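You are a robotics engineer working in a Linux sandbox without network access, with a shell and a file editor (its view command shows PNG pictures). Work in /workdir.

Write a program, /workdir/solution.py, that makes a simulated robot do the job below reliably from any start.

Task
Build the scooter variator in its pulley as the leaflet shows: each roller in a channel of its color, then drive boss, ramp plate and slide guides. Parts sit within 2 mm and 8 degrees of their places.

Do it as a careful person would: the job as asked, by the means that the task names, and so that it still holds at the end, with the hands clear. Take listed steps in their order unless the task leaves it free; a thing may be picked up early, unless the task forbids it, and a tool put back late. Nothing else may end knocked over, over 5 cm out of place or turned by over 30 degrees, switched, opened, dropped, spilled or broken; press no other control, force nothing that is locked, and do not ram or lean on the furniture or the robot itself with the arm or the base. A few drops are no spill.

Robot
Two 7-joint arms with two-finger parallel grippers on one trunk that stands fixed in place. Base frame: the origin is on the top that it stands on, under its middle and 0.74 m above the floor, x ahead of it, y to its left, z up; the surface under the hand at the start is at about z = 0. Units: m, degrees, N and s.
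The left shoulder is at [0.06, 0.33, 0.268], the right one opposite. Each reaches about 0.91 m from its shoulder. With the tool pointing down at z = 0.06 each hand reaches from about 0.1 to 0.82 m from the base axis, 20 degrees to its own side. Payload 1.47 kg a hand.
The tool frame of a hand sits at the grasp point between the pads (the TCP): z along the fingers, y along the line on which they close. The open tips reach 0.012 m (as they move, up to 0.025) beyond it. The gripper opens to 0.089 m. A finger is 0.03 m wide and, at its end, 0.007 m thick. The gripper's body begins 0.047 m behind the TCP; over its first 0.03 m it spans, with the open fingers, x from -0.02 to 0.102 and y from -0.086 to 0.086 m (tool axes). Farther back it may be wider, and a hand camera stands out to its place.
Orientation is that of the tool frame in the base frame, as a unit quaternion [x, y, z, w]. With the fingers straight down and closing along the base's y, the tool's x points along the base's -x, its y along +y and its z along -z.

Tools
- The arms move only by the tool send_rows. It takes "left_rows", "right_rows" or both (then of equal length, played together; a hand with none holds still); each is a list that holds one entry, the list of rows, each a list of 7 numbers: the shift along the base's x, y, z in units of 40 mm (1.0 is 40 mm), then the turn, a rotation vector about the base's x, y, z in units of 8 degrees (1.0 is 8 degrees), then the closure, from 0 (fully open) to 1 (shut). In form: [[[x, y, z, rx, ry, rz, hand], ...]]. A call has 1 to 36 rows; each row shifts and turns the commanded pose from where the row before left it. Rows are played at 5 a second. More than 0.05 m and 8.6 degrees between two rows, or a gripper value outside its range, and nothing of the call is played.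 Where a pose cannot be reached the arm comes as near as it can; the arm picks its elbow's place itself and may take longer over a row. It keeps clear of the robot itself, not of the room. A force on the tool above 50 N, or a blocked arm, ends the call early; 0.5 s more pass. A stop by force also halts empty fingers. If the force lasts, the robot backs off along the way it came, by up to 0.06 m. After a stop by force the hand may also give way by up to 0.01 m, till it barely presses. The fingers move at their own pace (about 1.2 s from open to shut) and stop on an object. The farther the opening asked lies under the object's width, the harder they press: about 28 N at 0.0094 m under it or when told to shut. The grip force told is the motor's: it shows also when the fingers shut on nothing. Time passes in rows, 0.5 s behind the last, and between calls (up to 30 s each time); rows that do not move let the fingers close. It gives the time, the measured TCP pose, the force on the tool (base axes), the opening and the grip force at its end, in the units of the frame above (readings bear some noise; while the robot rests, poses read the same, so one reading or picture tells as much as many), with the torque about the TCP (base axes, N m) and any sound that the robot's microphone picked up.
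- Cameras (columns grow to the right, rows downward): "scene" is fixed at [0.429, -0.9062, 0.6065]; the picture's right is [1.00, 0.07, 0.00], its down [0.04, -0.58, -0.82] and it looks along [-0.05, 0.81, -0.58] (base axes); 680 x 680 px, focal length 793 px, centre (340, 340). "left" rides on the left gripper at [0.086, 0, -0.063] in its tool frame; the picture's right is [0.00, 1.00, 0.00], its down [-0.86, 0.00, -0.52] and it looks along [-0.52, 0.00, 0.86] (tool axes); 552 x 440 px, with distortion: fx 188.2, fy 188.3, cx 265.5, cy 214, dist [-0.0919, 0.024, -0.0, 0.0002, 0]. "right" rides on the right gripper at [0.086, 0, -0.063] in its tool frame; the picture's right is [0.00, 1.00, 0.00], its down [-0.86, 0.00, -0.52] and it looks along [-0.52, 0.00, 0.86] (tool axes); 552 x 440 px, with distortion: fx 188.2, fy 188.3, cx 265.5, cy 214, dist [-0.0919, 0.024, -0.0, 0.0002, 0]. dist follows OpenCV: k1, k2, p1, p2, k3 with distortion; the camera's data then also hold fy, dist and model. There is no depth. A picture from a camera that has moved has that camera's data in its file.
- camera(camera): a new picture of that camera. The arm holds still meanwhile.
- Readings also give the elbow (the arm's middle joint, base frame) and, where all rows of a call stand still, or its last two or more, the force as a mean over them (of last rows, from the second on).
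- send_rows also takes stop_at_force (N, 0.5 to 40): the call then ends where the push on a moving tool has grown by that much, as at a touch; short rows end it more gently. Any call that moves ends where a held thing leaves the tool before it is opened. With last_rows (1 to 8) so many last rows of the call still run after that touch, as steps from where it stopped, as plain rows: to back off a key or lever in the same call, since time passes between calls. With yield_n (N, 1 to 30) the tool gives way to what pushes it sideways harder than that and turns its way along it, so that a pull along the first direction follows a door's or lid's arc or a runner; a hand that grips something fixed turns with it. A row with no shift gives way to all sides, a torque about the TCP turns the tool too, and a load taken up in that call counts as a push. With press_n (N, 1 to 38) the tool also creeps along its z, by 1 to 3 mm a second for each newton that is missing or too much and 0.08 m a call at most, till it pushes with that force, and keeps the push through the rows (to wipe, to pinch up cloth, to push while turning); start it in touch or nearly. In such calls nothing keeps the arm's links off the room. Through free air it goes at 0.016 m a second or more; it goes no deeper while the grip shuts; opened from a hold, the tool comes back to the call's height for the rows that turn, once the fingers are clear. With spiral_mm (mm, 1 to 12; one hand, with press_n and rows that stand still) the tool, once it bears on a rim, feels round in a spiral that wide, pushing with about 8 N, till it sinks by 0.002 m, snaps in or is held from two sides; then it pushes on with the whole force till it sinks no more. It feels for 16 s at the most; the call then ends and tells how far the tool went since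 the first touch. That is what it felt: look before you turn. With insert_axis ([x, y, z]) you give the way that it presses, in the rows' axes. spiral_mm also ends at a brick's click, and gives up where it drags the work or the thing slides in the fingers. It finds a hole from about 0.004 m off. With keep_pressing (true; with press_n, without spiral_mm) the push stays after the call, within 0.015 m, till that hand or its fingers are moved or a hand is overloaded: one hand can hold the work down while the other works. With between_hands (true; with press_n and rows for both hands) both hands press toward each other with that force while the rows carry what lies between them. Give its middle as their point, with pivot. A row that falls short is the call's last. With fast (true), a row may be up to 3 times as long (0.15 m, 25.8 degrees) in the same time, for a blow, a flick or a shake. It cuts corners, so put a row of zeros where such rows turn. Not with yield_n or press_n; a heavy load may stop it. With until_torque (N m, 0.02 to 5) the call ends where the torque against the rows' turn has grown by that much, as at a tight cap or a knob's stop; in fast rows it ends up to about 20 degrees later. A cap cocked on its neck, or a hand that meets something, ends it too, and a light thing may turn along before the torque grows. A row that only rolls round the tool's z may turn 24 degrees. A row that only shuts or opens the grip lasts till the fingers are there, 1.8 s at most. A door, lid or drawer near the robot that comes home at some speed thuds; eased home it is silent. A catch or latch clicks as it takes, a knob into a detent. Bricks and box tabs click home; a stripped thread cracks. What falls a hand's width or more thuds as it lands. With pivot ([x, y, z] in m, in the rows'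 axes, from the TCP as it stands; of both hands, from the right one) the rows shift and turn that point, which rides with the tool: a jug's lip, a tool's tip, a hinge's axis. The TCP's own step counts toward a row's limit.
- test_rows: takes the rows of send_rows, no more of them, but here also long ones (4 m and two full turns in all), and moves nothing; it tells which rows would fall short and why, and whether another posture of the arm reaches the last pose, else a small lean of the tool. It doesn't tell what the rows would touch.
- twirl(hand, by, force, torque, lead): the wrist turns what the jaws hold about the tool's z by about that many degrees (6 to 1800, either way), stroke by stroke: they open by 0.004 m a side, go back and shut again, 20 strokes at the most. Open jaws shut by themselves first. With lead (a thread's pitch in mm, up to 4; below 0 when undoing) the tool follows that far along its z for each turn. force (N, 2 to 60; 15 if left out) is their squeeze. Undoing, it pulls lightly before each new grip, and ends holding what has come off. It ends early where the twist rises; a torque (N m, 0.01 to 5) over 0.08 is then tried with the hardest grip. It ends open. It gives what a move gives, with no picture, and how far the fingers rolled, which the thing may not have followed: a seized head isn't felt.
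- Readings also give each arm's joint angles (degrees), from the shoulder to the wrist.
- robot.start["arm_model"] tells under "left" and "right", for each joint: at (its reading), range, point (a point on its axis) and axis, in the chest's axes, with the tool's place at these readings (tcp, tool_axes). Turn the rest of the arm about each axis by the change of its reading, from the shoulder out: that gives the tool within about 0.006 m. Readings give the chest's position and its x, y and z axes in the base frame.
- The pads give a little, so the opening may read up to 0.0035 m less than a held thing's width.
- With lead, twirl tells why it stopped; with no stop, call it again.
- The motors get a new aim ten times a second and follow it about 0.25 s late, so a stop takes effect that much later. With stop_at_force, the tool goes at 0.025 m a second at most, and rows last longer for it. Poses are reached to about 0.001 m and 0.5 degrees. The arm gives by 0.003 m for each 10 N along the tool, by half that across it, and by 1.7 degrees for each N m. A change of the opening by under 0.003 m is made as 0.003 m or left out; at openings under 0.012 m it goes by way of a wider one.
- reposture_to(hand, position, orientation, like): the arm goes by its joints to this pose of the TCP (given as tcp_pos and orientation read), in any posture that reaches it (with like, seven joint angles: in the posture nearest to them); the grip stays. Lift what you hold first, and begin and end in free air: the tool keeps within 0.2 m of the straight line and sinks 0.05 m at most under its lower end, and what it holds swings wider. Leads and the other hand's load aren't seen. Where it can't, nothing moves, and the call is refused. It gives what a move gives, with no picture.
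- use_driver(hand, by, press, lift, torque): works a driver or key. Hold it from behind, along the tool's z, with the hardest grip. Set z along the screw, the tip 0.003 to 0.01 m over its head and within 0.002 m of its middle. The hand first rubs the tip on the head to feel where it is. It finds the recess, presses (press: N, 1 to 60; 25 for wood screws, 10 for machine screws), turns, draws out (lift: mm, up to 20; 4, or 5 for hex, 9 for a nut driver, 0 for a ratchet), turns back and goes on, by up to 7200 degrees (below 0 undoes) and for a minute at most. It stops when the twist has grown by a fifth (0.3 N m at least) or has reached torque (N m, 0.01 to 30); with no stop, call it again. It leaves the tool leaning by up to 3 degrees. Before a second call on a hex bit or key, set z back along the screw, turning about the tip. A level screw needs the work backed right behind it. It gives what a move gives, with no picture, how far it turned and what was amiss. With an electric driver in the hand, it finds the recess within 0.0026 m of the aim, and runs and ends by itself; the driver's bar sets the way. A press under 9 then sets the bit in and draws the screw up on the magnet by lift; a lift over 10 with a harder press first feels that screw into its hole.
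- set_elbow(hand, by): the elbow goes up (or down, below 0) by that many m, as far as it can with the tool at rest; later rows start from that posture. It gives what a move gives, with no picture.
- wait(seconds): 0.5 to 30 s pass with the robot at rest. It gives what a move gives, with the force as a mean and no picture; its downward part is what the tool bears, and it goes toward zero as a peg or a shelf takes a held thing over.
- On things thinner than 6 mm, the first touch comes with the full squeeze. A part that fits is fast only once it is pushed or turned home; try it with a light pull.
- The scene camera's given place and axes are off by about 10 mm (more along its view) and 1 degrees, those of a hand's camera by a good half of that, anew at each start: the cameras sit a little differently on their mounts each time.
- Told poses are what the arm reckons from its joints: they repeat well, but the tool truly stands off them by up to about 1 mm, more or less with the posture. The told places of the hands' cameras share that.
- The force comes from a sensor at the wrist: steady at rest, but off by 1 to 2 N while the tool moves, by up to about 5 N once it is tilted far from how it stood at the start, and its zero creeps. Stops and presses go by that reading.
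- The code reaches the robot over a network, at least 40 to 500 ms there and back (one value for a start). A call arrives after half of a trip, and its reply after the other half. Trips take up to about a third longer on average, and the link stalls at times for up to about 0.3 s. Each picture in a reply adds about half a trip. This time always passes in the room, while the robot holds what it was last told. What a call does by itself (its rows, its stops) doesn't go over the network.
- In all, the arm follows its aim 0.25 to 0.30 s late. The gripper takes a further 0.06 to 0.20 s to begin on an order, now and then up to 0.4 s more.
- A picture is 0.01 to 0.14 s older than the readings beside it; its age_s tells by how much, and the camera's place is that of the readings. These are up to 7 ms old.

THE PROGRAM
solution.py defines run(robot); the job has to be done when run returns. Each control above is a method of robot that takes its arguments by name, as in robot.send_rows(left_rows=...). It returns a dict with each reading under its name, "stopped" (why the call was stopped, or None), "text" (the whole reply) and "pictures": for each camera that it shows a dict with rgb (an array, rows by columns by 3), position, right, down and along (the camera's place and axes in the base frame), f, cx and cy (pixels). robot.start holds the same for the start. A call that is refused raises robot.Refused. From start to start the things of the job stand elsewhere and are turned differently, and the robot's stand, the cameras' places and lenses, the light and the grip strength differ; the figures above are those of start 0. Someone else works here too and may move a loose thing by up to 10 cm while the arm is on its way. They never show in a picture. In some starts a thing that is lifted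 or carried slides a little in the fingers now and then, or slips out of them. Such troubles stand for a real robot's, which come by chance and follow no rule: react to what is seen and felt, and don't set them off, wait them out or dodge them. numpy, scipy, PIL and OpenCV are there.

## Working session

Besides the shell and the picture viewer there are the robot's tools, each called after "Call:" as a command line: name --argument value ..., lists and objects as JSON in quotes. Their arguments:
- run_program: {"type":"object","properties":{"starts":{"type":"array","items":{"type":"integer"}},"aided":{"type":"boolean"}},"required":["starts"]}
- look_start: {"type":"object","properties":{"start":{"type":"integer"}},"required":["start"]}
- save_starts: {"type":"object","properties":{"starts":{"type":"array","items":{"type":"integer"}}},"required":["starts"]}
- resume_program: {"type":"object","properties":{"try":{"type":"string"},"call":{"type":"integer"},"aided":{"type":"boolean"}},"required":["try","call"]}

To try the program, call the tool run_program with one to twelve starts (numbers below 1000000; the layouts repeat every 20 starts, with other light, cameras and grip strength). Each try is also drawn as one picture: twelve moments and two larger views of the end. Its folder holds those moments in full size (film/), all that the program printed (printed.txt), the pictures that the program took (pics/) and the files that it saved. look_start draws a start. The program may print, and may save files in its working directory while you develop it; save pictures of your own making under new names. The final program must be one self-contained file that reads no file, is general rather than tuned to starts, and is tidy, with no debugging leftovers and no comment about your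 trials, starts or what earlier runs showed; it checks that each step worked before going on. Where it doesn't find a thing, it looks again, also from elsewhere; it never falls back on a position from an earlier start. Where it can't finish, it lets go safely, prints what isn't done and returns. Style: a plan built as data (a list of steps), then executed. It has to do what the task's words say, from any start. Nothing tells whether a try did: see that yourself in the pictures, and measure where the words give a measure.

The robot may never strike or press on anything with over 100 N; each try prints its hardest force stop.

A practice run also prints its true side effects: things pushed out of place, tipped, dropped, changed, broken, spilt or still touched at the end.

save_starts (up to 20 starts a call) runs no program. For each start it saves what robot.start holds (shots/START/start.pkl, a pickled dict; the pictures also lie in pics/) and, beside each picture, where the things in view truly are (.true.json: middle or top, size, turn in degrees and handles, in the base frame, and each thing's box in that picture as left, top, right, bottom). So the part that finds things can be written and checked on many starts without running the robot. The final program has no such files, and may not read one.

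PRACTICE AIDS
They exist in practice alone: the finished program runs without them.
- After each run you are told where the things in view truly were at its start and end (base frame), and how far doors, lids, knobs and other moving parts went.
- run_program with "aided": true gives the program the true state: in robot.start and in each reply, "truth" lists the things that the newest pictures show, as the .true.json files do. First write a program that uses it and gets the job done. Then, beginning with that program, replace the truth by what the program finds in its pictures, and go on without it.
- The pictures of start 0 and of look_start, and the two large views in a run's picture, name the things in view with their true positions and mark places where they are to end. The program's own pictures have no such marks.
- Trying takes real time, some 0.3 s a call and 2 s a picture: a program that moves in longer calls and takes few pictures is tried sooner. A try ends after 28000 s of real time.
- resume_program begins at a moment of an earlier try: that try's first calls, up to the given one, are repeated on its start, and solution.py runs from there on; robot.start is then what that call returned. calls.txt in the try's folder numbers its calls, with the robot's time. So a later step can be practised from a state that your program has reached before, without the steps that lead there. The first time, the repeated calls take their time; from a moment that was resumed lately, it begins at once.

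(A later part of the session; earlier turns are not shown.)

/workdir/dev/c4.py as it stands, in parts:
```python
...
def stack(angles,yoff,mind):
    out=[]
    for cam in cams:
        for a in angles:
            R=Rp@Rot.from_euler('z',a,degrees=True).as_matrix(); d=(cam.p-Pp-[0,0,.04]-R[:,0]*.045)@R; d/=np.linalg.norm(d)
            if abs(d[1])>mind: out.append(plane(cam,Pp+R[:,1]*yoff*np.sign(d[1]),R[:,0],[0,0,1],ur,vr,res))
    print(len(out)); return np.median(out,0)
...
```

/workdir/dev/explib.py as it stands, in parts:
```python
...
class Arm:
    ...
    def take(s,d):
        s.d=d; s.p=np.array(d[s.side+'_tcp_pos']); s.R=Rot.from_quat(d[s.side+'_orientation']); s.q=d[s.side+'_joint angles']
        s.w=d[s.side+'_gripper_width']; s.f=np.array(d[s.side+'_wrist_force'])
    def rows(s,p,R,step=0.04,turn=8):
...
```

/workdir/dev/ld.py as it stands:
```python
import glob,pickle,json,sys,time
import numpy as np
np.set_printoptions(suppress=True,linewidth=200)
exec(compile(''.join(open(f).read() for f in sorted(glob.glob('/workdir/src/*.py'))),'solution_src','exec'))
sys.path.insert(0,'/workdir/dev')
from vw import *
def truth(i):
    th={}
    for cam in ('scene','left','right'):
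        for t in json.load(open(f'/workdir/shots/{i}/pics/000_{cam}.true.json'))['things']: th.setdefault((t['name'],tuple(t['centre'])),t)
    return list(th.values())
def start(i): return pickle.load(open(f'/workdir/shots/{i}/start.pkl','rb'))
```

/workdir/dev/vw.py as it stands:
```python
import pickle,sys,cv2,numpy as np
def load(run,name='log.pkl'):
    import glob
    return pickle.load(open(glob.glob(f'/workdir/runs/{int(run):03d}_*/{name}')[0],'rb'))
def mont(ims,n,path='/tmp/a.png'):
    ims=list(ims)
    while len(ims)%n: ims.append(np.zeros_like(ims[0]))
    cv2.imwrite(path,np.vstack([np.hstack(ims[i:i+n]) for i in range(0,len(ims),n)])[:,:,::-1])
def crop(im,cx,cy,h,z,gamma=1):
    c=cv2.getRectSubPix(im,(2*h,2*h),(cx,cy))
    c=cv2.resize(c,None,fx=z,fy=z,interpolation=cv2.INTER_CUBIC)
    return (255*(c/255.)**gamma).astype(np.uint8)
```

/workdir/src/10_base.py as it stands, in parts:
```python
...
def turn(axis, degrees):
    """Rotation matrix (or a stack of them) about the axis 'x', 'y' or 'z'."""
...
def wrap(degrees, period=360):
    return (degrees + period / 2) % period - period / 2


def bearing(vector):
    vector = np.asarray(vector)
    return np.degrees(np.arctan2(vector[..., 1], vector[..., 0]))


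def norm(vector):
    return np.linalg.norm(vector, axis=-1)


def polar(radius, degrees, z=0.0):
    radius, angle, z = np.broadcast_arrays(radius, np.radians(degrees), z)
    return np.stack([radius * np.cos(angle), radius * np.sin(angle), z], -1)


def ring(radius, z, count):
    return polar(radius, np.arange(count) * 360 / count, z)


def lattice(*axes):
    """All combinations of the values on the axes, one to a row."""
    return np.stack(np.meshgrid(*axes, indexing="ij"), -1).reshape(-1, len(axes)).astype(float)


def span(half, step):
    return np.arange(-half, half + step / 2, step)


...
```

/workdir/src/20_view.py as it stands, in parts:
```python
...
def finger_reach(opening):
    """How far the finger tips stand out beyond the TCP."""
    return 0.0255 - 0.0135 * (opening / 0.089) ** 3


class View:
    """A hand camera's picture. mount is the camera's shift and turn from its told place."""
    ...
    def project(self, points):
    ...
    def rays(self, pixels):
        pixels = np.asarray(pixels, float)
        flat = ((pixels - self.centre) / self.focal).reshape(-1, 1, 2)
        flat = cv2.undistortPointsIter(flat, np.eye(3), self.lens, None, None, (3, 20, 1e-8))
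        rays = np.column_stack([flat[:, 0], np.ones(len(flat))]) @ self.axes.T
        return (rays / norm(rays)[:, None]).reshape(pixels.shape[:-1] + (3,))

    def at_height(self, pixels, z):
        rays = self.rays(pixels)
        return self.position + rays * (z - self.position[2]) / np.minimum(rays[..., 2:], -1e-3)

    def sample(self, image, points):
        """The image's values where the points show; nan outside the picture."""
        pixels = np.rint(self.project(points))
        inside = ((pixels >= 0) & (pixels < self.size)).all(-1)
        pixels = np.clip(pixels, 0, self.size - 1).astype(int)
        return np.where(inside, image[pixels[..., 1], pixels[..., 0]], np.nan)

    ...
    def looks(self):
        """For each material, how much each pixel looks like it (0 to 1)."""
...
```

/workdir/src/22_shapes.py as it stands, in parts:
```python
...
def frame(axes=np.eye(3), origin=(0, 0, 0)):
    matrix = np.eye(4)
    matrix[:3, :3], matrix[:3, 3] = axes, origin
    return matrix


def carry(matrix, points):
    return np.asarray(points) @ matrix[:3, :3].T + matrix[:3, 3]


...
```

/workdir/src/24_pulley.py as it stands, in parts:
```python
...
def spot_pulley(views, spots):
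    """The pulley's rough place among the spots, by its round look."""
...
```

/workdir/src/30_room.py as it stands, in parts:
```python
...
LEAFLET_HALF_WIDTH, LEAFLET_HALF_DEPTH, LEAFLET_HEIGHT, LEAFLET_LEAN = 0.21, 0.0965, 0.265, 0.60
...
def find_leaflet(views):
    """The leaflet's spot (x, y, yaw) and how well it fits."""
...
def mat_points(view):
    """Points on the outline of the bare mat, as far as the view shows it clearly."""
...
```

View /workdir/start0/pics/000_scene.png

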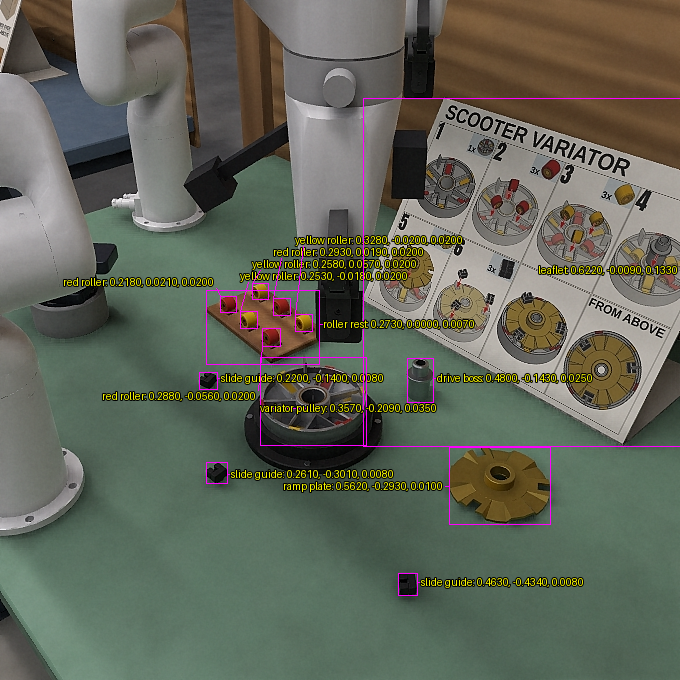

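```bash
cd /workdir; cat > /tmp/t1.py <<'E'
exec(open('/workdir/dev/ld.py').read())
for i in range(20):
    T=truth(i); s=start(i)
    def f(n): return ' '.join('(%.2f,%.2f|%d)'%(t['centre'][0],t['centre'][1],t['yaw']) for t in T if n in t['name'])
    print(i,'P',f('pulley'),'B',f('boss'),'Pl',f('plate'),'G',f('guide'))
    print('   red',f('red roller'),'yel',f('yellow roller'), '| L',np.round(s['left_tcp_pos'],2),'R',np.round(s['right_tcp_pos'],2))
print([ (t['name'],t['centre'],t['size'],t['yaw']) for t in truth(0)])
print(start(0)['arm_model'])
E
python3 /tmp/t1.py
```

```text
0 P (0.36,-0.21|-45) B (0.48,-0.14|144) Pl (0.56,-0.29|-159) G (0.22,-0.14|153) (0.26,-0.30|139) (0.46,-0.43|-175)
   red (0.22,0.02|-48) (0.29,-0.06|-48) (0.29,0.02|-48) yel (0.25,-0.02|-48) (0.26,0.06|-48) (0.33,-0.02|-48) | L [ 0.46 -0.    0.35] R [ 0.4 -0.4  0.3]
1 P (0.26,0.15|-90) B (0.19,0.34|83) Pl (0.20,-0.09|-13) G (0.33,-0.05|-63) (0.31,-0.25|101)
   red (0.28,0.39|-81) (0.30,0.28|-81) (0.35,0.34|-81) yel (0.29,0.34|-81) (0.34,0.40|-81) (0.35,0.29|-81) | L [0.38 0.51 0.31] R [0.46 0.02 0.27]
2 P (0.30,0.15|-90) B (0.23,-0.16|84) Pl (0.31,-0.04|153) G (0.18,0.13|66) (0.20,0.04|-18) (0.28,-0.25|161)
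   red (0.21,0.41|-79) (0.23,0.31|-79) (0.27,0.37|-79) yel (0.22,0.36|-79) (0.26,0.42|-79) (0.28,0.32|-79) | L [0.07 0.73 0.36] R [0.46 0.03 0.35]
3 P (0.26,0.15|-90) B (0.14,0.17|-111) Pl (0.29,-0.03|76) G (0.20,-0.20|44) (0.27,-0.13|-86) (0.15,0.09|92)
   red (0.30,0.41|-124) (0.24,0.32|-124) (0.32,0.33|-124) yel (0.27,0.36|-124) (0.35,0.38|-124) (0.29,0.29|-124) | L [0.37 0.5  0.33] R [0.5  0.03 0.29]
4 P (0.26,0.15|-90) B (0.21,-0.18|13) Pl (0.13,-0.04|108) G (0.42,0.24|-110) (0.15,0.11|-99) (0.23,-0.00|24)
   red (0.20,0.40|-73) (0.23,0.30|-73) (0.26,0.36|-73) yel (0.21,0.35|-73) (0.25,0.41|-73) (0.28,0.31|-73) | L [0.35 0.38 0.34] R [0.39 0.06 0.33]
5 P (0.36,-0.21|-45) B (0.28,-0.27|54) Pl (0.42,-0.41|43) G (0.50,-0.25|-96) (0.25,-0.17|-42) (0.47,-0.20|-79)
   red (0.14,-0.06|-41) (0.22,-0.12|-41) (0.22,-0.05|-41) yel (0.18,-0.09|-41) (0.18,-0.02|-41) (0.25,-0.09|-41) | L [ 0.46 -0.03  0.26] R [ 0.39 -0.51  0.3 ]
6 P (0.20,0.10|-90) B (0.09,0.16|152) Pl (0.27,-0.17|91) G (0.32,-0.05|146) (0.34,0.10|-87) (0.10,0.03|-52)
   red (0.23,0.35|-87) (0.23,0.24|-87) (0.28,0.30|-87) yel (0.23,0.30|-87) (0.28,0.35|-87) (0.28,0.25|-87) | L [0.32 0.43 0.37] R [0.39 0.03 0.33]
7 P (0.36,0.21|-135) B (0.12,-0.12|-38) Pl (0.29,0.05|109) G (0.17,-0.05|8) (0.17,0.14|131) (0.16,0.19|-104)
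   red (0.46,0.45|-103) (0.44,0.35|-103) (0.50,0.39|-103) yel (0.45,0.40|-103) (0.51,0.44|-103) (0.49,0.34|-103) | L [0.4  0.5  0.28] R [0.39 0.04 0.35]
8 P (0.36,0.28|-135) B (0.12,-0.04|113) Pl (0.21,0.13|-27) G (0.11,0.06|84) (0.17,0.39|73) (0.39,0.13|-49)
   red (0.43,0.57|-114) (0.39,0.47|-114) (0.46,0.50|-114) yel (0.41,0.52|-114) (0.48,0.55|-114) (0.44,0.45|-114) | L [0.41 0.51 0.3 ] R [0.39 0.07 0.33]
9 P (0.36,0.21|-135) B (0.56,0.19|-136) Pl (0.20,0.06|17) G (0.47,0.14|32) (0.32,-0.00|-58)
   red (0.43,0.45|-126) (0.37,0.36|-126) (0.44,0.37|-126) yel (0.40,0.40|-126) (0.47,0.41|-126) (0.41,0.33|-126) | L [0.38 0.52 0.3 ] R [0.46 0.01 0.31]
10 P (0.30,0.15|-90) B (0.42,0.18|178) Pl (0.39,-0.18|11) G (0.40,0.05|-16) (0.16,-0.13|-151) (0.31,0.03|-66)
   red (0.32,0.42|-106) (0.29,0.32|-106) (0.35,0.35|-106) yel (0.30,0.37|-106) (0.37,0.40|-106) (0.34,0.30|-106) | L [0.4  0.5  0.28] R [0.39 0.06 0.35]
11 P (0.20,0.15|-90) B (0.10,-0.03|-3) Pl (0.31,-0.11|-23) G (0.17,0.04|47) (0.19,-0.18|177) (0.34,0.11|-127)
   red (0.25,0.40|-63) (0.30,0.30|-63) (0.32,0.38|-63) yel (0.28,0.35|-63) (0.30,0.42|-63) (0.35,0.33|-63) | L [0.19 0.71 0.33] R [0.39 0.06 0.35]
12 P (0.26,0.10|-90) B (0.13,0.14|-92) Pl (0.33,-0.22|81) G (0.22,-0.13|152) (0.39,0.01|150) (0.35,-0.12|85)
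   red (0.33,0.40|-104) (0.30,0.30|-104) (0.37,0.34|-104) yel (0.31,0.35|-104) (0.38,0.39|-104) (0.35,0.29|-104) | L [0.42 0.48 0.27] R [0.46 0.05 0.26]
13 P (0.36,-0.28|-45) B (0.53,-0.25|-26) Pl (0.52,-0.41|-7) G (0.49,-0.52|-81) (0.27,-0.45|172) (0.33,-0.57|-160)
   red (0.07,-0.14|-53) (0.14,-0.23|-53) (0.15,-0.15|-53) yel (0.10,-0.18|-53) (0.12,-0.11|-53) (0.18,-0.19|-53) | L [ 0.39 -0.05  0.33] R [ 0.33 -0.47  0.36]
14 P (0.26,0.10|-90) B (0.38,0.12|-104) Pl (0.32,-0.10|93) G (0.11,0.08|-56) (0.06,-0.15|-26) (0.20,-0.21|-42)
   red (0.26,0.36|-92) (0.25,0.26|-92) (0.31,0.31|-92) yel (0.26,0.31|-92) (0.31,0.36|-92) (0.31,0.26|-92) | L [0.37 0.53 0.3 ] R [0.39 0.04 0.34]
15 P (0.26,0.15|-90) B (0.15,-0.19|-147) Pl (0.28,-0.04|109) G (0.24,-0.14|89) (0.18,0.03|-179) (0.28,-0.15|108)
   red (0.28,0.35|-61) (0.34,0.26|-61) (0.36,0.34|-61) yel (0.31,0.31|-61) (0.33,0.38|-61) (0.38,0.29|-61) | L [0.41 0.35 0.26] R [ 0.39 -0.03  0.29]
16 P (0.36,-0.28|-45) B (0.49,-0.68|-176) Pl (0.49,-0.41|128) G (0.22,-0.38|33) (0.63,-0.33|172) (0.63,-0.47|-128)
   red (0.11,-0.08|-66) (0.16,-0.18|-66) (0.18,-0.11|-66) yel (0.14,-0.13|-66) (0.16,-0.06|-66) (0.21,-0.15|-66) | L [ 0.39 -0.05  0.28] R [ 0.34 -0.51  0.36]
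17 P (0.20,0.10|-90) B (0.11,-0.01|-167) Pl (0.33,-0.23|173) G (0.36,0.13|-71) (0.25,-0.09|-92) (0.37,-0.14|-138)
   red (0.30,0.34|-103) (0.28,0.24|-103) (0.35,0.28|-103) yel (0.29,0.29|-103) (0.36,0.33|-103) (0.34,0.23|-103) | L [0.33 0.32 0.35] R [ 0.46 -0.01  0.28]
18 P (0.20,0.10|-90) B (0.09,0.15|-54) Pl (0.15,-0.17|143) G (0.13,-0.02|-84) (0.33,-0.09|155) (0.35,-0.03|-171)
   red (0.26,0.39|-100) (0.24,0.28|-100) (0.30,0.33|-100) yel (0.25,0.34|-100) (0.31,0.38|-100) (0.29,0.28|-100) | L [0.37 0.51 0.36] R [0.38 0.07 0.33]
19 P (0.36,0.21|-135) B (0.24,-0.06|83) Pl (0.25,0.10|37) G (0.42,0.11|81) (0.15,-0.01|168)
   red (0.55,0.34|-159) (0.46,0.30|-159) (0.52,0.27|-159) yel (0.50,0.32|-159) (0.57,0.29|-159) (0.47,0.25|-159) | L [0.42 0.48 0.3 ] R [ 0.46 -0.01  0.36]
[('red roller', [0.218, 0.021, 0.02], [0.02, 0.02, 0.015], -48.0), ('yellow roller', [0.253, -0.018, 0.02], [0.02, 0.02, 0.015], -48.0), ('red roller', [0.288, -0.056, 0.02], [0.02, 0.02, 0.015], -48.0), ('yellow roller', [0.258, 0.057, 0.02], [0.02, 0.02, 0.015], -48.0), ('red roller', [0.293, 0.019, 0.02], [0.02, 0.02, 0.015], -48.0), ('yellow roller', [0.328, -0.02, 0.02], [0.02, 0.02, 0.015], -48.0), ('drive boss', [0.48, -0.143, 0.025], [0.032, 0.032, 0.05], 144.0), ('ramp plate', [0.562, -0.293, 0.01], [0.106, 0.106, 0.019], -159.0), ('slide guide', [0.22, -0.14, 0.008], [0.015, 0.017, 0.015], 153.0), ('slide guide', [0.261, -0.301, 0.008], [0.015, 0.017, 0.015], 139.0), ('slide guide', [0.463, -0.434, 0.008], [0.015, 0.017, 0.015], -175.0), ('leaflet', [0.622, -0.009, 0.133], [0.42, 0.193, 0.265], -44.0), ('variator pulley', [0.357, -0.209, 0.035], [0.12, 0.12, 0.05], -45.0), ('roller rest', [0.273, 0.0, 0.007], [0.16, 0.096, 0.014], -48.0)]
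{'left': {'at': [28.48, 9.21, 12.33, 86.21, -1.96, 84.79, -139.09], 'range': [[-175.0, 175.0], [-116.0, 118.0], [-175.0, 175.0], [-3.0, 181.0], [-175.0, 175.0], [-95.0, 178.0], [-175.0, 175.0]], 'point': [[0.06, 0.33, 0.0], [0.06, 0.33, 0.0], [0.1012, 0.3076, 0.2893], [0.1404, 0.2736, 0.2811], [0.4055, 0.048, 0.3271], [0.4055, 0.048, 0.3271], [0.463, -0.0017, 0.2301]], 'axis': [[0.0, 0.0, -1.0], [0.4769, 0.879, 0.0], [-0.1406, 0.0763, -0.9871], [0.6512, 0.7581, -0.0342], [-0.7534, 0.6512, 0.0907], [0.6539, 0.7566, -0.0001], [0.0, 0.0001, 1.0]], 'slides': [False, False, False, False, False, False, False], 'tcp': [0.463, -0.0017, 0.0804], 'tool_axes': [[-1.0, -0.0012, 0.0], [-0.0012, 1.0, -0.0001], [0.0, -0.0001, -1.0]]}, 'right': {'at': [-54.21, -31.73, 33.3, 128.56, 17.1, 79.21, 151.64], 'range': [[-175.0, 175.0], [-116.0, 118.0], [-175.0, 175.0], [-3.0, 181.0], [-175.0, 175.0], [-95.0, 178.0], [-175.0, 175.0]], 'point': [[0.06, -0.33, 0.0], [0.06, -0.33, 0.0], [-0.0301, -0.205, 0.2492], [0.0151, -0.2184, 0.2723], [0.3343, -0.3644, 0.2813], [0.3343, -0.3644, 0.2813], [0.4013, -0.4005, 0.1843]], 'axis': [[0.0, 0.0, 1.0], [0.8111, 0.5848, 0.0], [-0.3076, 0.4266, 0.8505], [0.4049, 0.8676, -0.2887], [0.8651, -0.4657, -0.1864], [0.4741, 0.8805, 0.0001], [0.0009, -0.0004, -1.0]], 'slides': [False, False, False, False, False, False, False], 'tcp': [0.4015, -0.4005, 0.0345], 'tool_axes': [[-1.0, -0.001, -0.0009], [-0.001, 1.0, -0.0004], [0.0009, -0.0004, -1.0]]}}
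```

```bash
cd /workdir; cat > /tmp/t2.py <<'E'
exec(open('/workdir/dev/ld.py').read())
S=[(0,0,-0.075,0.040),(0,0.045,-0.06,0.04),(0,-0.045,-0.06,0.04),(0,0,-0.11,0.045),(0,0,-0.155,0.048),(0,0,-0.2,0.048),(0,0,-0.25,0.05),(0.088,0,-0.07,0.028),(0.06,0,-0.1,0.02),(-0.07,0,-0.075,0.03),(-0.075,0,-0.1,0.03)]
ims=[]
for i in range(20):
    s=start(i); v=View(s['pictures']['scene'],np.zeros(6))
    for h in HANDS:
        T=frame(Rotation.from_quat(s[h+'_orientation']).as_matrix(),s[h+'_tcp_pos'])
        c=v.project(carry(T,[0,0,-0.08]))
        if (c>90).all() and (c<590).all():
            im=v.picture['rgb'].copy(); im=(255*(im/255.)**.6).astype(np.uint8)
            for x,y,z,r in S:
                p=carry(T,[x,y,z]); q=v.project(p); rr=r*v.focal[0]/((p-v.position)@v.axes[:,2])
                cv2.circle(im,tuple(np.int32(q)),int(rr),(255,0,0),1)
            d=norm(T[:3,3]-v.position); hh=int(0.2*v.focal[0]/d)
            ims.append(cv2.resize(cv2.getRectSubPix(im,(2*hh,2*hh),tuple(map(float,c))),(400,400))); print(i,h)
mont(ims[:12],4)
E
python3 /tmp/t2.py
```

```text
0 right
1 right
3 left
4 right
7 left
8 left
9 left
13 left
13 right
15 right
16 right
17 left
17 right
```

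View /tmp/a.png

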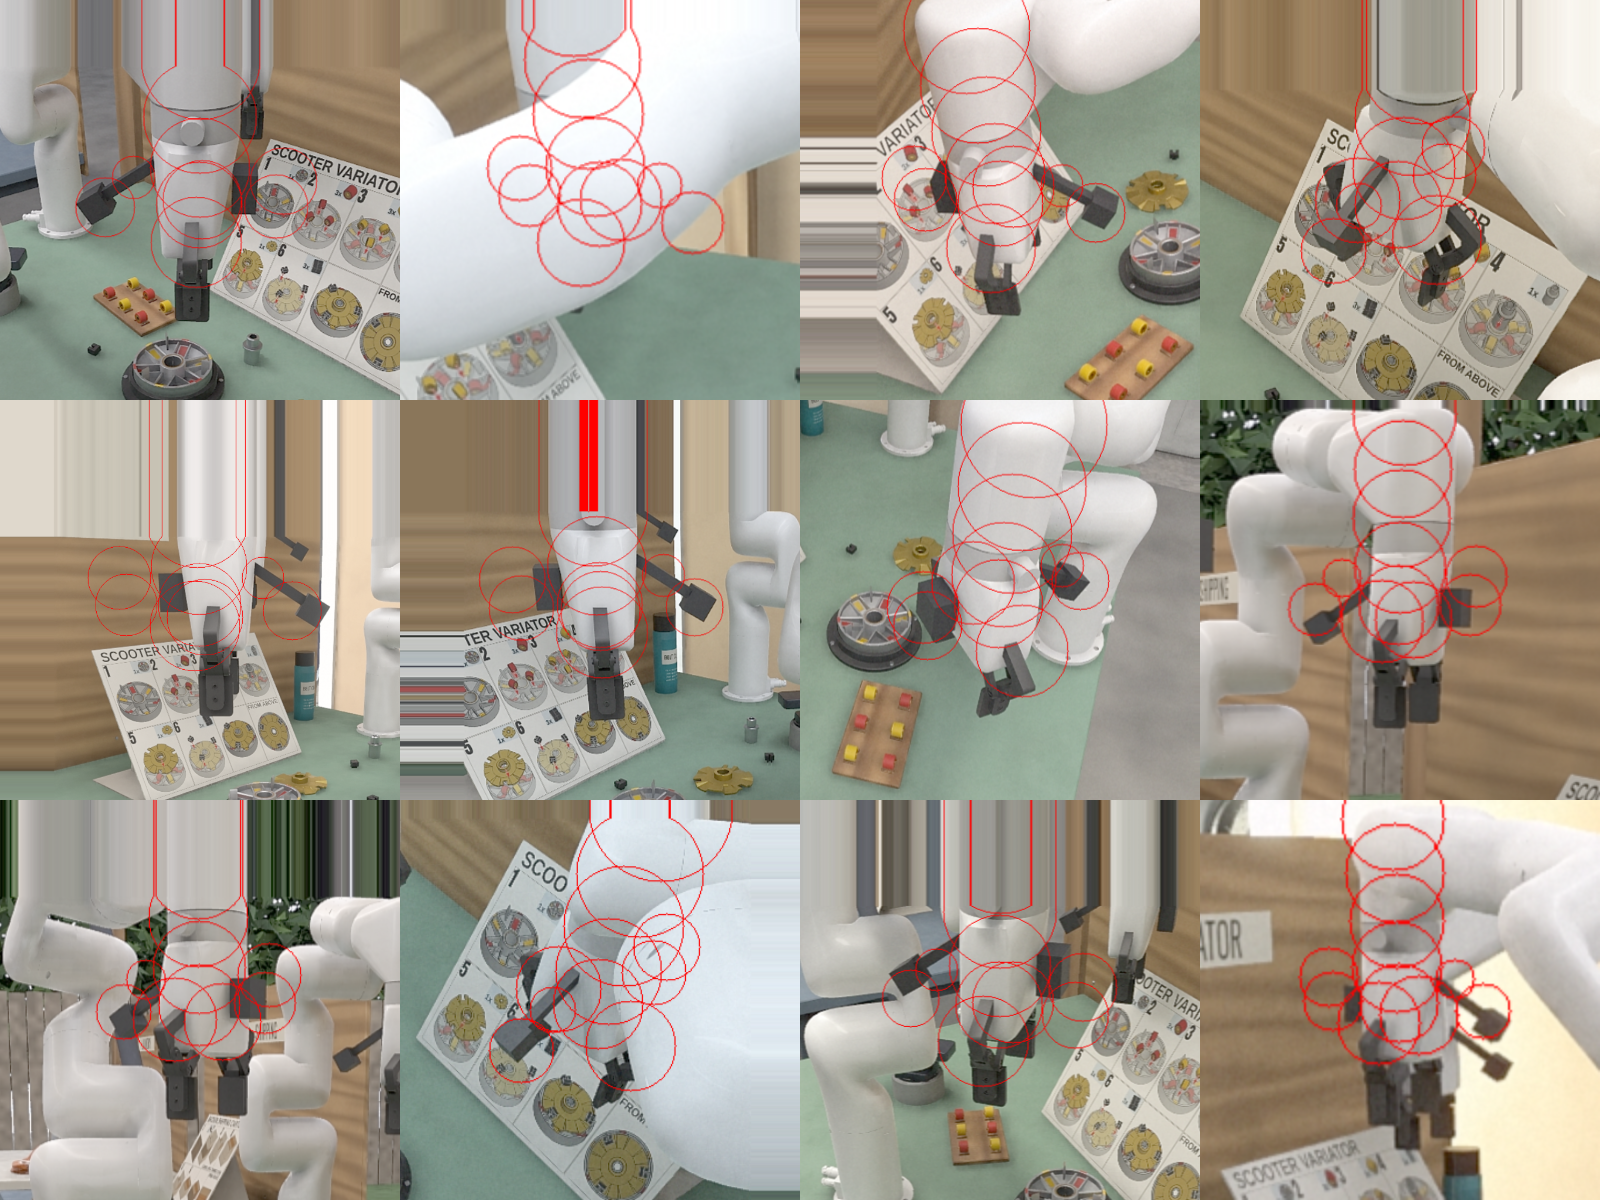

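```bash
cd /workdir; cat >> src/30_room.py <<'E'
SHOULDERS = {"left": np.array([0.06, 0.33, 0.268]), "right": np.array([0.06, -0.33, 0.268])}
ROBOT_POSTS = [(0.06, 0.33, 0.062, 0.33), (0.06, -0.33, 0.062, 0.33), (0.0, 0.0, 0.05, 0.12)]
CLUTTER_DEPTH, CLUTTER_HEIGHT = 0.17, 0.21


class Room:
    """What the hands keep clear of. Behind the leaflet, all beyond the mat seen so far is wall."""

    def __init__(self, leaflet):
        self.from_leaflet = frame(turn("z", leaflet[2]), [*leaflet[:2], 0])
        self.backward = polar(1, leaflet[2] + 90 + span(9, 3))
        feet = carry(self.from_leaflet, lattice([-LEAFLET_HALF_WIDTH, LEAFLET_HALF_WIDTH], [LEAFLET_HALF_DEPTH], [0]))
        self.depths = (feet @ self.backward.T).max(0)

    def note_mat(self, view):
        self.depths = np.maximum(self.depths, (mat_points(view) @ self.backward[:, :2].T).max(0, initial=-1))

    def wall_gap(self, points):
        return (self.depths - points @ self.backward.T).min(-1)

    def leaflet_gap(self, points):
        across, back, z = np.moveaxis(carry(np.linalg.inv(self.from_leaflet), points), -1, 0)
        face = (z * LEAFLET_LEAN - LEAFLET_HALF_DEPTH - back) / np.hypot(1, LEAFLET_LEAN)
        gaps = np.stack([abs(across) - LEAFLET_HALF_WIDTH, face, z - LEAFLET_HEIGHT], -1)
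        return np.where(gaps.max(-1) > 0, norm(gaps.clip(0)), gaps.max(-1))

    def gap(self, points, posts=()):
        """The room to spare round each point. posts are upright cylinders: (x, y, radius, top)."""
        wall, z = self.wall_gap(points), points[..., 2]
        posts = np.array([*ROBOT_POSTS, *posts])
        beside = norm(points[..., None, :2] - posts[:, :2]) - posts[:, 2]
        return np.minimum.reduce([z, wall - 0.03, np.maximum(wall - CLUTTER_DEPTH, z - CLUTTER_HEIGHT),
                                  self.leaflet_gap(points) - 0.015,
                                  np.maximum(beside, z[..., None] - posts[:, 3]).min(-1)])


E
cat > src/32_parts.py <<'E'
# ---------------------------------------------------------------- finding the parts

@dataclass(frozen=True)
class Kind:
    name: str
    shape: str
    material: str
    size: tuple         # least and greatest square root of the area that it covers, seen from above
    middle: float       # height of its middle where it waits
    radius: float
    top: float


RED = Kind("red roller", "roller", "red", (0.011, 0.028), 0.020, 0.0125, 0.030)
YELLOW = Kind("yellow roller", "roller", "yellow", (0.011, 0.028), 0.020, 0.0125, 0.030)
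BOSS = Kind("drive boss", "boss", "grey", (0.016, 0.046), 0.030, 0.016, 0.050)
PLATE = Kind("ramp plate", "plate", "gold", (0.045, 0.115), 0.009, 0.053, 0.019)
GUIDE = Kind("slide guide", "guide", "dark", (0.011, 0.031), 0.007, 0.012, 0.015)
KINDS = (RED, YELLOW, BOSS, PLATE, GUIDE)


@dataclass(eq=False)
class Part:
    kind: Kind
    position: np.ndarray
    seen_from: float    # the camera's distance

    @property
    def post(self):
        return (*self.position[:2], self.kind.radius, self.kind.top)


def blobs(view, kind):
    """The places of the patches in a view that have the colour and size of this kind of part."""
    mask = (view.looks[kind.material] > 0.5) & view.clear
    mask = cv2.morphologyEx(mask.astype(np.uint8), cv2.MORPH_CLOSE, np.ones((3, 3)))
    count, labels, stats, middles = cv2.connectedComponentsWithStats(mask)
    for k in np.flatnonzero(stats[1:, cv2.CC_STAT_AREA] >= 12) + 1:
        ray, right, down = view.rays(middles[k] + [[0, 0], [1, 0], [0, 1]])
        position = view.at_height(middles[k], kind.middle)
        distance = norm(position - view.position)
        size = distance * np.sqrt(stats[k, cv2.CC_STAT_AREA] * norm(np.cross(right - ray, down - ray)))
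        if ray[2] > -0.4 or not kind.size[0] < size < kind.size[1]:
            continue
        rim = position * [1, 1, 0] + ring(kind.radius + 0.014, 0.0, 16)
        own, mat = (np.nan_to_num(view.sample(view.looks[name], rim)).mean() for name in (kind.material, "mat"))
        if kind.shape == "roller":
            own = np.nan_to_num(view.sample(view.looks["gold" if kind is YELLOW else "red"], rim)).mean()
        if own < 0.35 and (kind.shape == "roller" or mat > 0.4):
            yield Part(kind, position, distance)


E
cat > /tmp/t3.py <<'E'
exec(open('/workdir/dev/ld.py').read())
def sv(s,h): return View(s['pictures'][h],np.zeros(6),frame(Rotation.from_quat(s[h+'_orientation']).as_matrix(),s[h+'_tcp_pos']),s[h+'_gripper_width'])
for i in range(20):
    s=start(i); V=[sv(s,h) for h in HANDS]; T=truth(i)
    sp,sc=find_leaflet(V); room=Room(sp)
    for v in V: room.note_mat(v)
    P=[t for t in T if 'pulley' in t['name']][0]; pc=np.array(P['centre'])
    t0=time.time(); ps,psc=spot_pulley(V,lattice(np.arange(.1,.6,.006),span(.5,.006),[0])); t1=time.time()-t0
    hit=set(); fp=[]
    for v in V:
        for k in KINDS:
            for p in blobs(v,k):
                path=np.linspace(v.position,p.position,30)
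                if room.leaflet_gap(path).min()<0.0 or room.wall_gap(p.position)<0.1 or norm((p.position-pc)[:2])<.08: continue
                m=[j for j,t in enumerate(T) if t['name']==k.name and norm((np.array(t['centre'])-p.position)[:2])<.03]
                if m: hit.add(m[0])
                else: fp.append((k.name,p.position[:2].round(2).tolist()))
    print(i,'pul',(1000*(ps[:2]-pc[:2])).round(),round(psc,2),round(t1,2),'wall',round(room.wall_gap(pc),3),'hit',len(hit),'FP',fp)
E
python3 /tmp/t3.py
```

```text
0 pul [1. 3.] 3.74 0.27 wall 0.49 hit 10 FP [('drive boss', [0.69, -0.22]), ('drive boss', [0.95, -0.57]), ('slide guide', [0.32, -0.07])]
1 pul [-5. -8.] 3.74 0.24 wall 0.478 hit 9 FP [('drive boss', [0.19, 0.84]), ('slide guide', [0.31, 0.26])]
2 pul [-7.  4.] 3.05 0.25 wall 0.537 hit 10 FP [('slide guide', [0.25, 0.3]), ('slide guide', [0.69, 0.0])]
3 pul [ 1. -8.] 3.76 0.25 wall 0.539 hit 7 FP [('drive boss', [0.18, 0.85]), ('drive boss', [0.46, 0.85]), ('drive boss', [0.55, 0.84]), ('slide guide', [0.33, 0.31])]
4 pul [ 7. -8.] 3.21 0.25 wall 0.483 hit 10 FP [('drive boss', [0.44, -0.49]), ('slide guide', [0.56, 0.8])]
5 pul [1. 9.] 3.29 0.26 wall 0.5 hit 5 FP [('slide guide', [0.43, -0.36]), ('drive boss', [0.82, -0.71]), ('slide guide', [0.25, -0.12])]
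6 pul [ 3. -6.] 3.94 0.26 wall 0.481 hit 11 FP [('slide guide', [0.1, 0.17])]
7 pul [ 1. 11.] 2.97 0.27 wall 0.476 hit 10 FP [('slide guide', [0.97, 0.58])]
8 pul [-5.  7.] 3.42 0.26 wall 0.494 hit 9 FP [('drive boss', [0.98, 0.59]), ('slide guide', [0.22, 0.18]), ('slide guide', [0.89, 0.75]), ('slide guide', [0.4, 0.44])]
9 pul [-5. -7.] 3.38 0.25 wall 0.489 hit 9 FP [('slide guide', [0.99, 0.58])]
10 pul [ -1. -14.] 3.86 0.23 wall 0.477 hit 11 FP [('slide guide', [0.41, 0.18]), ('drive boss', [0.55, 0.78])]
11 pul [-3. -2.] 4.05 0.23 wall 0.486 hit 10 FP [('drive boss', [0.42, -0.53])]
12 pul [7. 0.] 2.12 0.25 wall 0.493 hit 9 FP []
13 pul [-5.  1.] 3.22 0.23 wall 0.484 hit 9 FP [('slide guide', [0.18, -0.18]), ('drive boss', [0.11, -0.33]), ('slide guide', [0.16, -0.23])]
14 pul [-11.   0.] 3.86 0.25 wall 0.478 hit 9 FP [('drive boss', [0.45, -0.55]), ('slide guide', [0.58, 0.82])]
15 pul [ 7. -2.] 3.53 0.23 wall 0.487 hit 10 FP [('ramp plate', [0.3, -0.01]), ('slide guide', [0.3, 0.02])]
16 pul [-5. -5.] 3.39 0.25 wall 0.478 hit 10 FP [('slide guide', [0.2, -0.12]), ('drive boss', [0.11, -0.34]), ('drive boss', [0.84, -0.75]), ('slide guide', [0.19, -0.19])]
17 pul [3. 0.] 4.03 0.24 wall 0.49 hit 10 FP []
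18 pul [3. 6.] 3.99 0.25 wall 0.478 hit 9 FP [('drive boss', [0.15, 0.81]), ('slide guide', [0.54, 0.82])]
19 pul [-5.  5.] 3.51 0.23 wall 0.474 hit 9 FP [('slide guide', [0.45, 0.33]), ('slide guide', [0.48, 0.23])]
```

```bash
cd /workdir; cat > src/40_hand.py <<'E'
# ---------------------------------------------------------------- moving a hand
# A pose is (x, y, z, yaw, lean): the TCP, the heading in which the camera looks, and the
# tool's turn from upright about the line on which the fingers close.

DOWN = np.diag([-1.0, 1.0, -1.0])
FULL_OPENING, CARRY_Z = 0.089, 0.069
HAND_BALLS = np.array([
    (0, 0, -0.07, 0.028), (0, 0.035, -0.07, 0.028), (0, -0.035, -0.07, 0.028),
    (0, 0.02, -0.105, 0.04), (0, -0.02, -0.105, 0.04), (0, 0, -0.15, 0.046), (0, 0, -0.2, 0.048),
    (0, 0, -0.25, 0.052), (0.088, 0, -0.068, 0.024), (0.06, 0, -0.09, 0.014),
    (-0.042, 0.015, -0.09, 0.027), (-0.042, -0.015, -0.09, 0.027)])


def tool_axes(poses):
    return turn("z", poses[..., 3]) @ DOWN @ turn("y", poses[..., 4])


def tool_frame(pose):
    return frame(tool_axes(pose), pose[:3])


def pose_of(tool):
    yaw = bearing(tool[:3, 1]) - 90
    return np.r_[tool[:3, 3], yaw, np.degrees(np.arctan2(-tool[:3, 2] @ polar(1, yaw), -tool[2, 2]))]


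def raised(pose, by):
    return pose + [0, 0, by, 0, 0]


def hand_balls(opening):
    """Balls (x, y, z, radius) in the tool frame that together cover the hand."""
    pad, tip = opening / 2, finger_reach(opening)
    finger = [(x, pad + 0.004, tip - 0.004, 0.004) for x in span(0.012, 0.008)] \
        + [(x, pad + 0.006, tip - 0.02, 0.007) for x in span(0.009, 0.009)] + [(0, pad + 0.018, tip - 0.055, 0.017)]
    return np.vstack([HAND_BALLS, finger, np.multiply(finger, [1, -1, 1, 1])])


def ball_centres(poses, balls):
    return poses[..., None, :3] + balls[:, :3] @ np.swapaxes(tool_axes(poses), -1, -2)


def in_steps(poses, step, degrees):
    """The way through the poses, from the first on, in steps no longer than these."""
    result = []
    for start, end in zip(poses, poses[1:]):
        change = np.r_[end[:3] - start[:3], wrap(end[3:] - start[3:])]
        count = int(np.ceil(max(norm(change[:3]) / step, norm(change[3:]) / degrees, 1)))
        result.append(start + change * np.arange(1, count + 1)[:, None] / count)
    return np.vstack(result)


class Hand:
    def __init__(self, robot, side):
        self.robot, self.side, self.shoulder = robot, side, SHOULDERS[side]
        self.mount, self.calibrated = np.zeros(6), False
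        self.closure = 0.0
        self.load = None        # the Load between the fingers
        self.read(robot.start)

    def read(self, reply):
        orientation = Rotation.from_quat(reply[f"{self.side}_orientation"])
        self.tool = frame(orientation.as_matrix(), reply[f"{self.side}_tcp_pos"])
        self.pose = pose_of(self.tool)
        self.opening = reply[f"{self.side}_gripper_width"]
        self.force = np.array(reply[f"{self.side}_wrist_force"])

    def view_in(self, reply):
        return View(reply["pictures"][self.side], self.mount, self.tool, self.opening)

    def look(self):
        return self.view_in(self.robot.camera(camera=self.side))

    def rows(self, poses):
        axes = Rotation.from_matrix(np.concatenate([[self.tool[:3, :3]], tool_axes(poses)]))
        shifts = np.diff(np.vstack([self.pose[:3], poses[:, :3]]), axis=0) / 0.04
        turns = (axes[1:] * axes[:-1].inv()).as_rotvec(degrees=True) / 8
        return np.column_stack([shifts, turns, np.full(len(poses), self.closure)]).tolist()

    def send(self, rows, **options):
        """Plays the rows; returns why the robot stopped early, if it did."""
        for first in range(0, len(rows), 36):
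            reply = self.robot.send_rows(**{f"{self.side}_rows": [rows[first:first + 36]]}, **options)
            self.read(reply)
            if reply["stopped"]:
                return reply["stopped"]

    def still(self, count):
        return [[0.0] * 6 + [self.closure]] * count

    def move(self, *poses, step=0.035, rest=1, **options):
        return self.send(self.rows(in_steps([self.pose, *poses], step, 8)) + self.still(rest), **options)

    def feel_to(self, pose, force):
        """Moves slowly to the pose; returns whether a touch stopped it."""
        return bool(self.move(pose, step=0.003, rest=0, stop_at_force=force))

    def home_in(self, pose):
        """Comes down on the pose in stages, each making up for what the last one missed."""
        for height in (0.006, 0.003, 0.0):
            self.move(raised(pose, height), step=0.015, rest=2)

    def set_opening(self, opening):
        self.closure = float(np.clip(1 - opening / FULL_OPENING, 0, 1))
        self.send(self.still(1))

    def reaches(self, poses):
        rows = self.rows(np.array(poses))
        return "every row is in reach" in self.robot.test_rows(**{f"{self.side}_rows": [rows]})["text"].lower()

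    def roll(self, poses):
        """The wrist's last joint, roughly: 0 has the camera on the side away from the shoulder."""
        return wrap(poses[..., 3] - bearing(poses[..., :3] - self.shoulder) - 180)

    def slack(self, poses):
        """How far the poses are from the arm's limits: below 0 is out of reach, 1 is easy."""
        axes = tool_axes(poses)
        along = axes[..., 2]
        inward = self.shoulder - (poses[..., :3] - 0.247 * along)
        aside = inward - (inward * along).sum(-1, keepdims=True) * along
        stretch = norm(inward - 0.076 * aside / norm(aside)[..., None])
        roll = np.degrees(np.arccos(np.clip(-(axes[..., 0] * aside).sum(-1) / norm(aside), -1, 1)))
        return np.minimum.reduce([(stretch - 0.135) / 0.04, (0.642 - stretch) / 0.04, (156 - roll) / 40,
                                  (norm(aside) - 0.12) / 0.04, np.ones_like(roll)])

    def balls(self):
        balls = hand_balls(FULL_OPENING * (1 - self.closure) if self.load is None else self.opening)
        return balls if self.load is None else np.vstack([balls, self.load.balls()])

    def aloft(self, pose, z=CARRY_Z):
        """The pose, raised till all of the hand and its load is above z."""
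        balls = self.balls()
        return raised(pose, max(0.0, z - (ball_centres(pose, balls)[:, 2] - balls[:, 3]).min()))

    def ways(self, start, goal):
        """Ways that lead up, across (round the shoulder or straight) and down to the goal."""
        for height, straight in itertools.product((CARRY_Z, 0.15, 0.29), (False, True)):
            ends = np.array([self.aloft(start, height), self.aloft(goal, height)])
            ends[:, 3] = self.roll(ends)
            offsets = ends[:, :2] - self.shoulder[:2]
            arcs = np.column_stack([norm(offsets), bearing(offsets)])
            count = 1 + int(np.ceil(max(np.ptp(arcs[:, 1]) / 20, np.ptp(ends[:, 3]) / 60, 1)))
            way = np.linspace(*ends, count)
            if not straight:
                way[:, :2] = self.shoulder[:2] + polar(*np.linspace(*arcs, count).T)[:, :2]
            way[:, 3] += bearing(way[:, :3] - self.shoulder) + 180
            yield np.vstack([way, goal])


E
python3 - <<'E'
import re
p='/workdir/src/24_pulley.py'
s=open(p).read()
print(s.count('0.3 * values / leeway'))
E
grep -n -i -B1 -A3 "reach" runs/005_start0/printed.txt | head -60
```

```text
1
1-go [0.3  0.4  0.35] err [-0.5  0.2 -0.6] 0.42 q [7.7, -46.8, -14.6, 133.4, -10.2, 92.2, -153.0] f [-0.2  0.3 -0.2] None []
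2:{'stopped': None, 'text': 'every row is in reach', 'every row is in reach': '', 'truth': [{'name': 'red roller', 'centre': [0.218, 0.021, 0.02], 'size': [0.02, 0.02, 0.015], 'yaw': -48.0, 'tilt': 90, 'foot_top_z': [0.009, 0.031]}, {'name': 'yellow roller', 'centre': [0.253, -0.018, 0.02], 'size': [0.02, 0.02, 0.015], 'yaw': -48.0, 'tilt': 90, 'foot_top_z': [0.009, 0.031]}, {'name': 'red roller', 'centre': [0.288, -0.056, 0.02], 'size': [0.02, 0.02, 0.015], 'yaw': -48.0, 'tilt': 90, 'foot_top_z': [0.009, 0.031]}, {'name': 'yellow roller', 'centre': [0.258, 0.057, 0.02], 'size': [0.02, 0.02, 0.015], 'yaw': -48.0, 'tilt': 90, 'foot_top_z': [0.009, 0.031]}, {'name': 'red roller', 'centre': [0.293, 0.019, 0.02], 'size': [0.02, 0.02, 0.015], 'yaw': -48.0, 'tilt': 90, 'foot_top_z': [0.009, 0.031]}, {'name': 'yellow roller', 'centre': [0.328, -0.02, 0.02], 'size': [0.02, 0.02, 0.015], 'yaw': -48.0, 'tilt': 90, 'foot_top_z': [0.009, 0.031]}, {'name': 'drive boss', 'centre': [0.48, -0.143, 0.025], 'size': [0.032, 0.032, 0.05], 'yaw': 144.0, 'tilt': 0, 'foot_top_z': [0.0, 0.05]}, {'name': 'ramp plate', 'centre': [0.562, -0.293, 0.01], 'size': [0.106, 0.106, 0.019], 'yaw': -159.0, 'tilt': 0, 'foot_top_z': [0.0, 0.019]}, {'name': 'slide guide', 'centre': [0.22, -0.14, 0.008], 'size': [0.015, 0.017, 0.015], 'yaw': 153.0, 'tilt': 0, 'foot_top_z': [0.0, 0.015]}, {'name': 'slide guide', 'centre': [0.261, -0.301, 0.008], 'size': [0.015, 0.017, 0.015], 'yaw': 139.0, 'tilt': 0, 'foot_top_z': [0.0, 0.015]}, {'name': 'slide guide', 'centre': [0.463, -0.434, 0.008], 'size': [0.015, 0.017, 0.015], 'yaw': -175.0, 'tilt': 0, 'foot_top_z': [0.0, 0.015]}, {'name': 'variator pulley', 'centre': [0.357, -0.209, 0.035], 'size': [0.12, 0.12, 0.05], 'yaw': -45.0, 'tilt': 0, 'foot_top_z': [0.01, 0.06]}],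 'pictures': {}}
3:right hand would fall short: row 1 (row 1: joint 2, 7 at its end (1 is at the shoulder); short by 0.043 m and 43.0 degrees; another posture of the arm reaches the last pose)
4:every row is in reach
5-0.04 [-16.6, -15.6, 40.3, 157.2, 17.2, 36.2, 68.8]
6-[[-1.   0.4 -0.3 -0.8  0.4  0.1 -0.1  0.2 -0.1]
7- [-0.9 -0.4 -0.5 -0.7 -0.3 -0.3 -0.1  0.1 -0.3]
```

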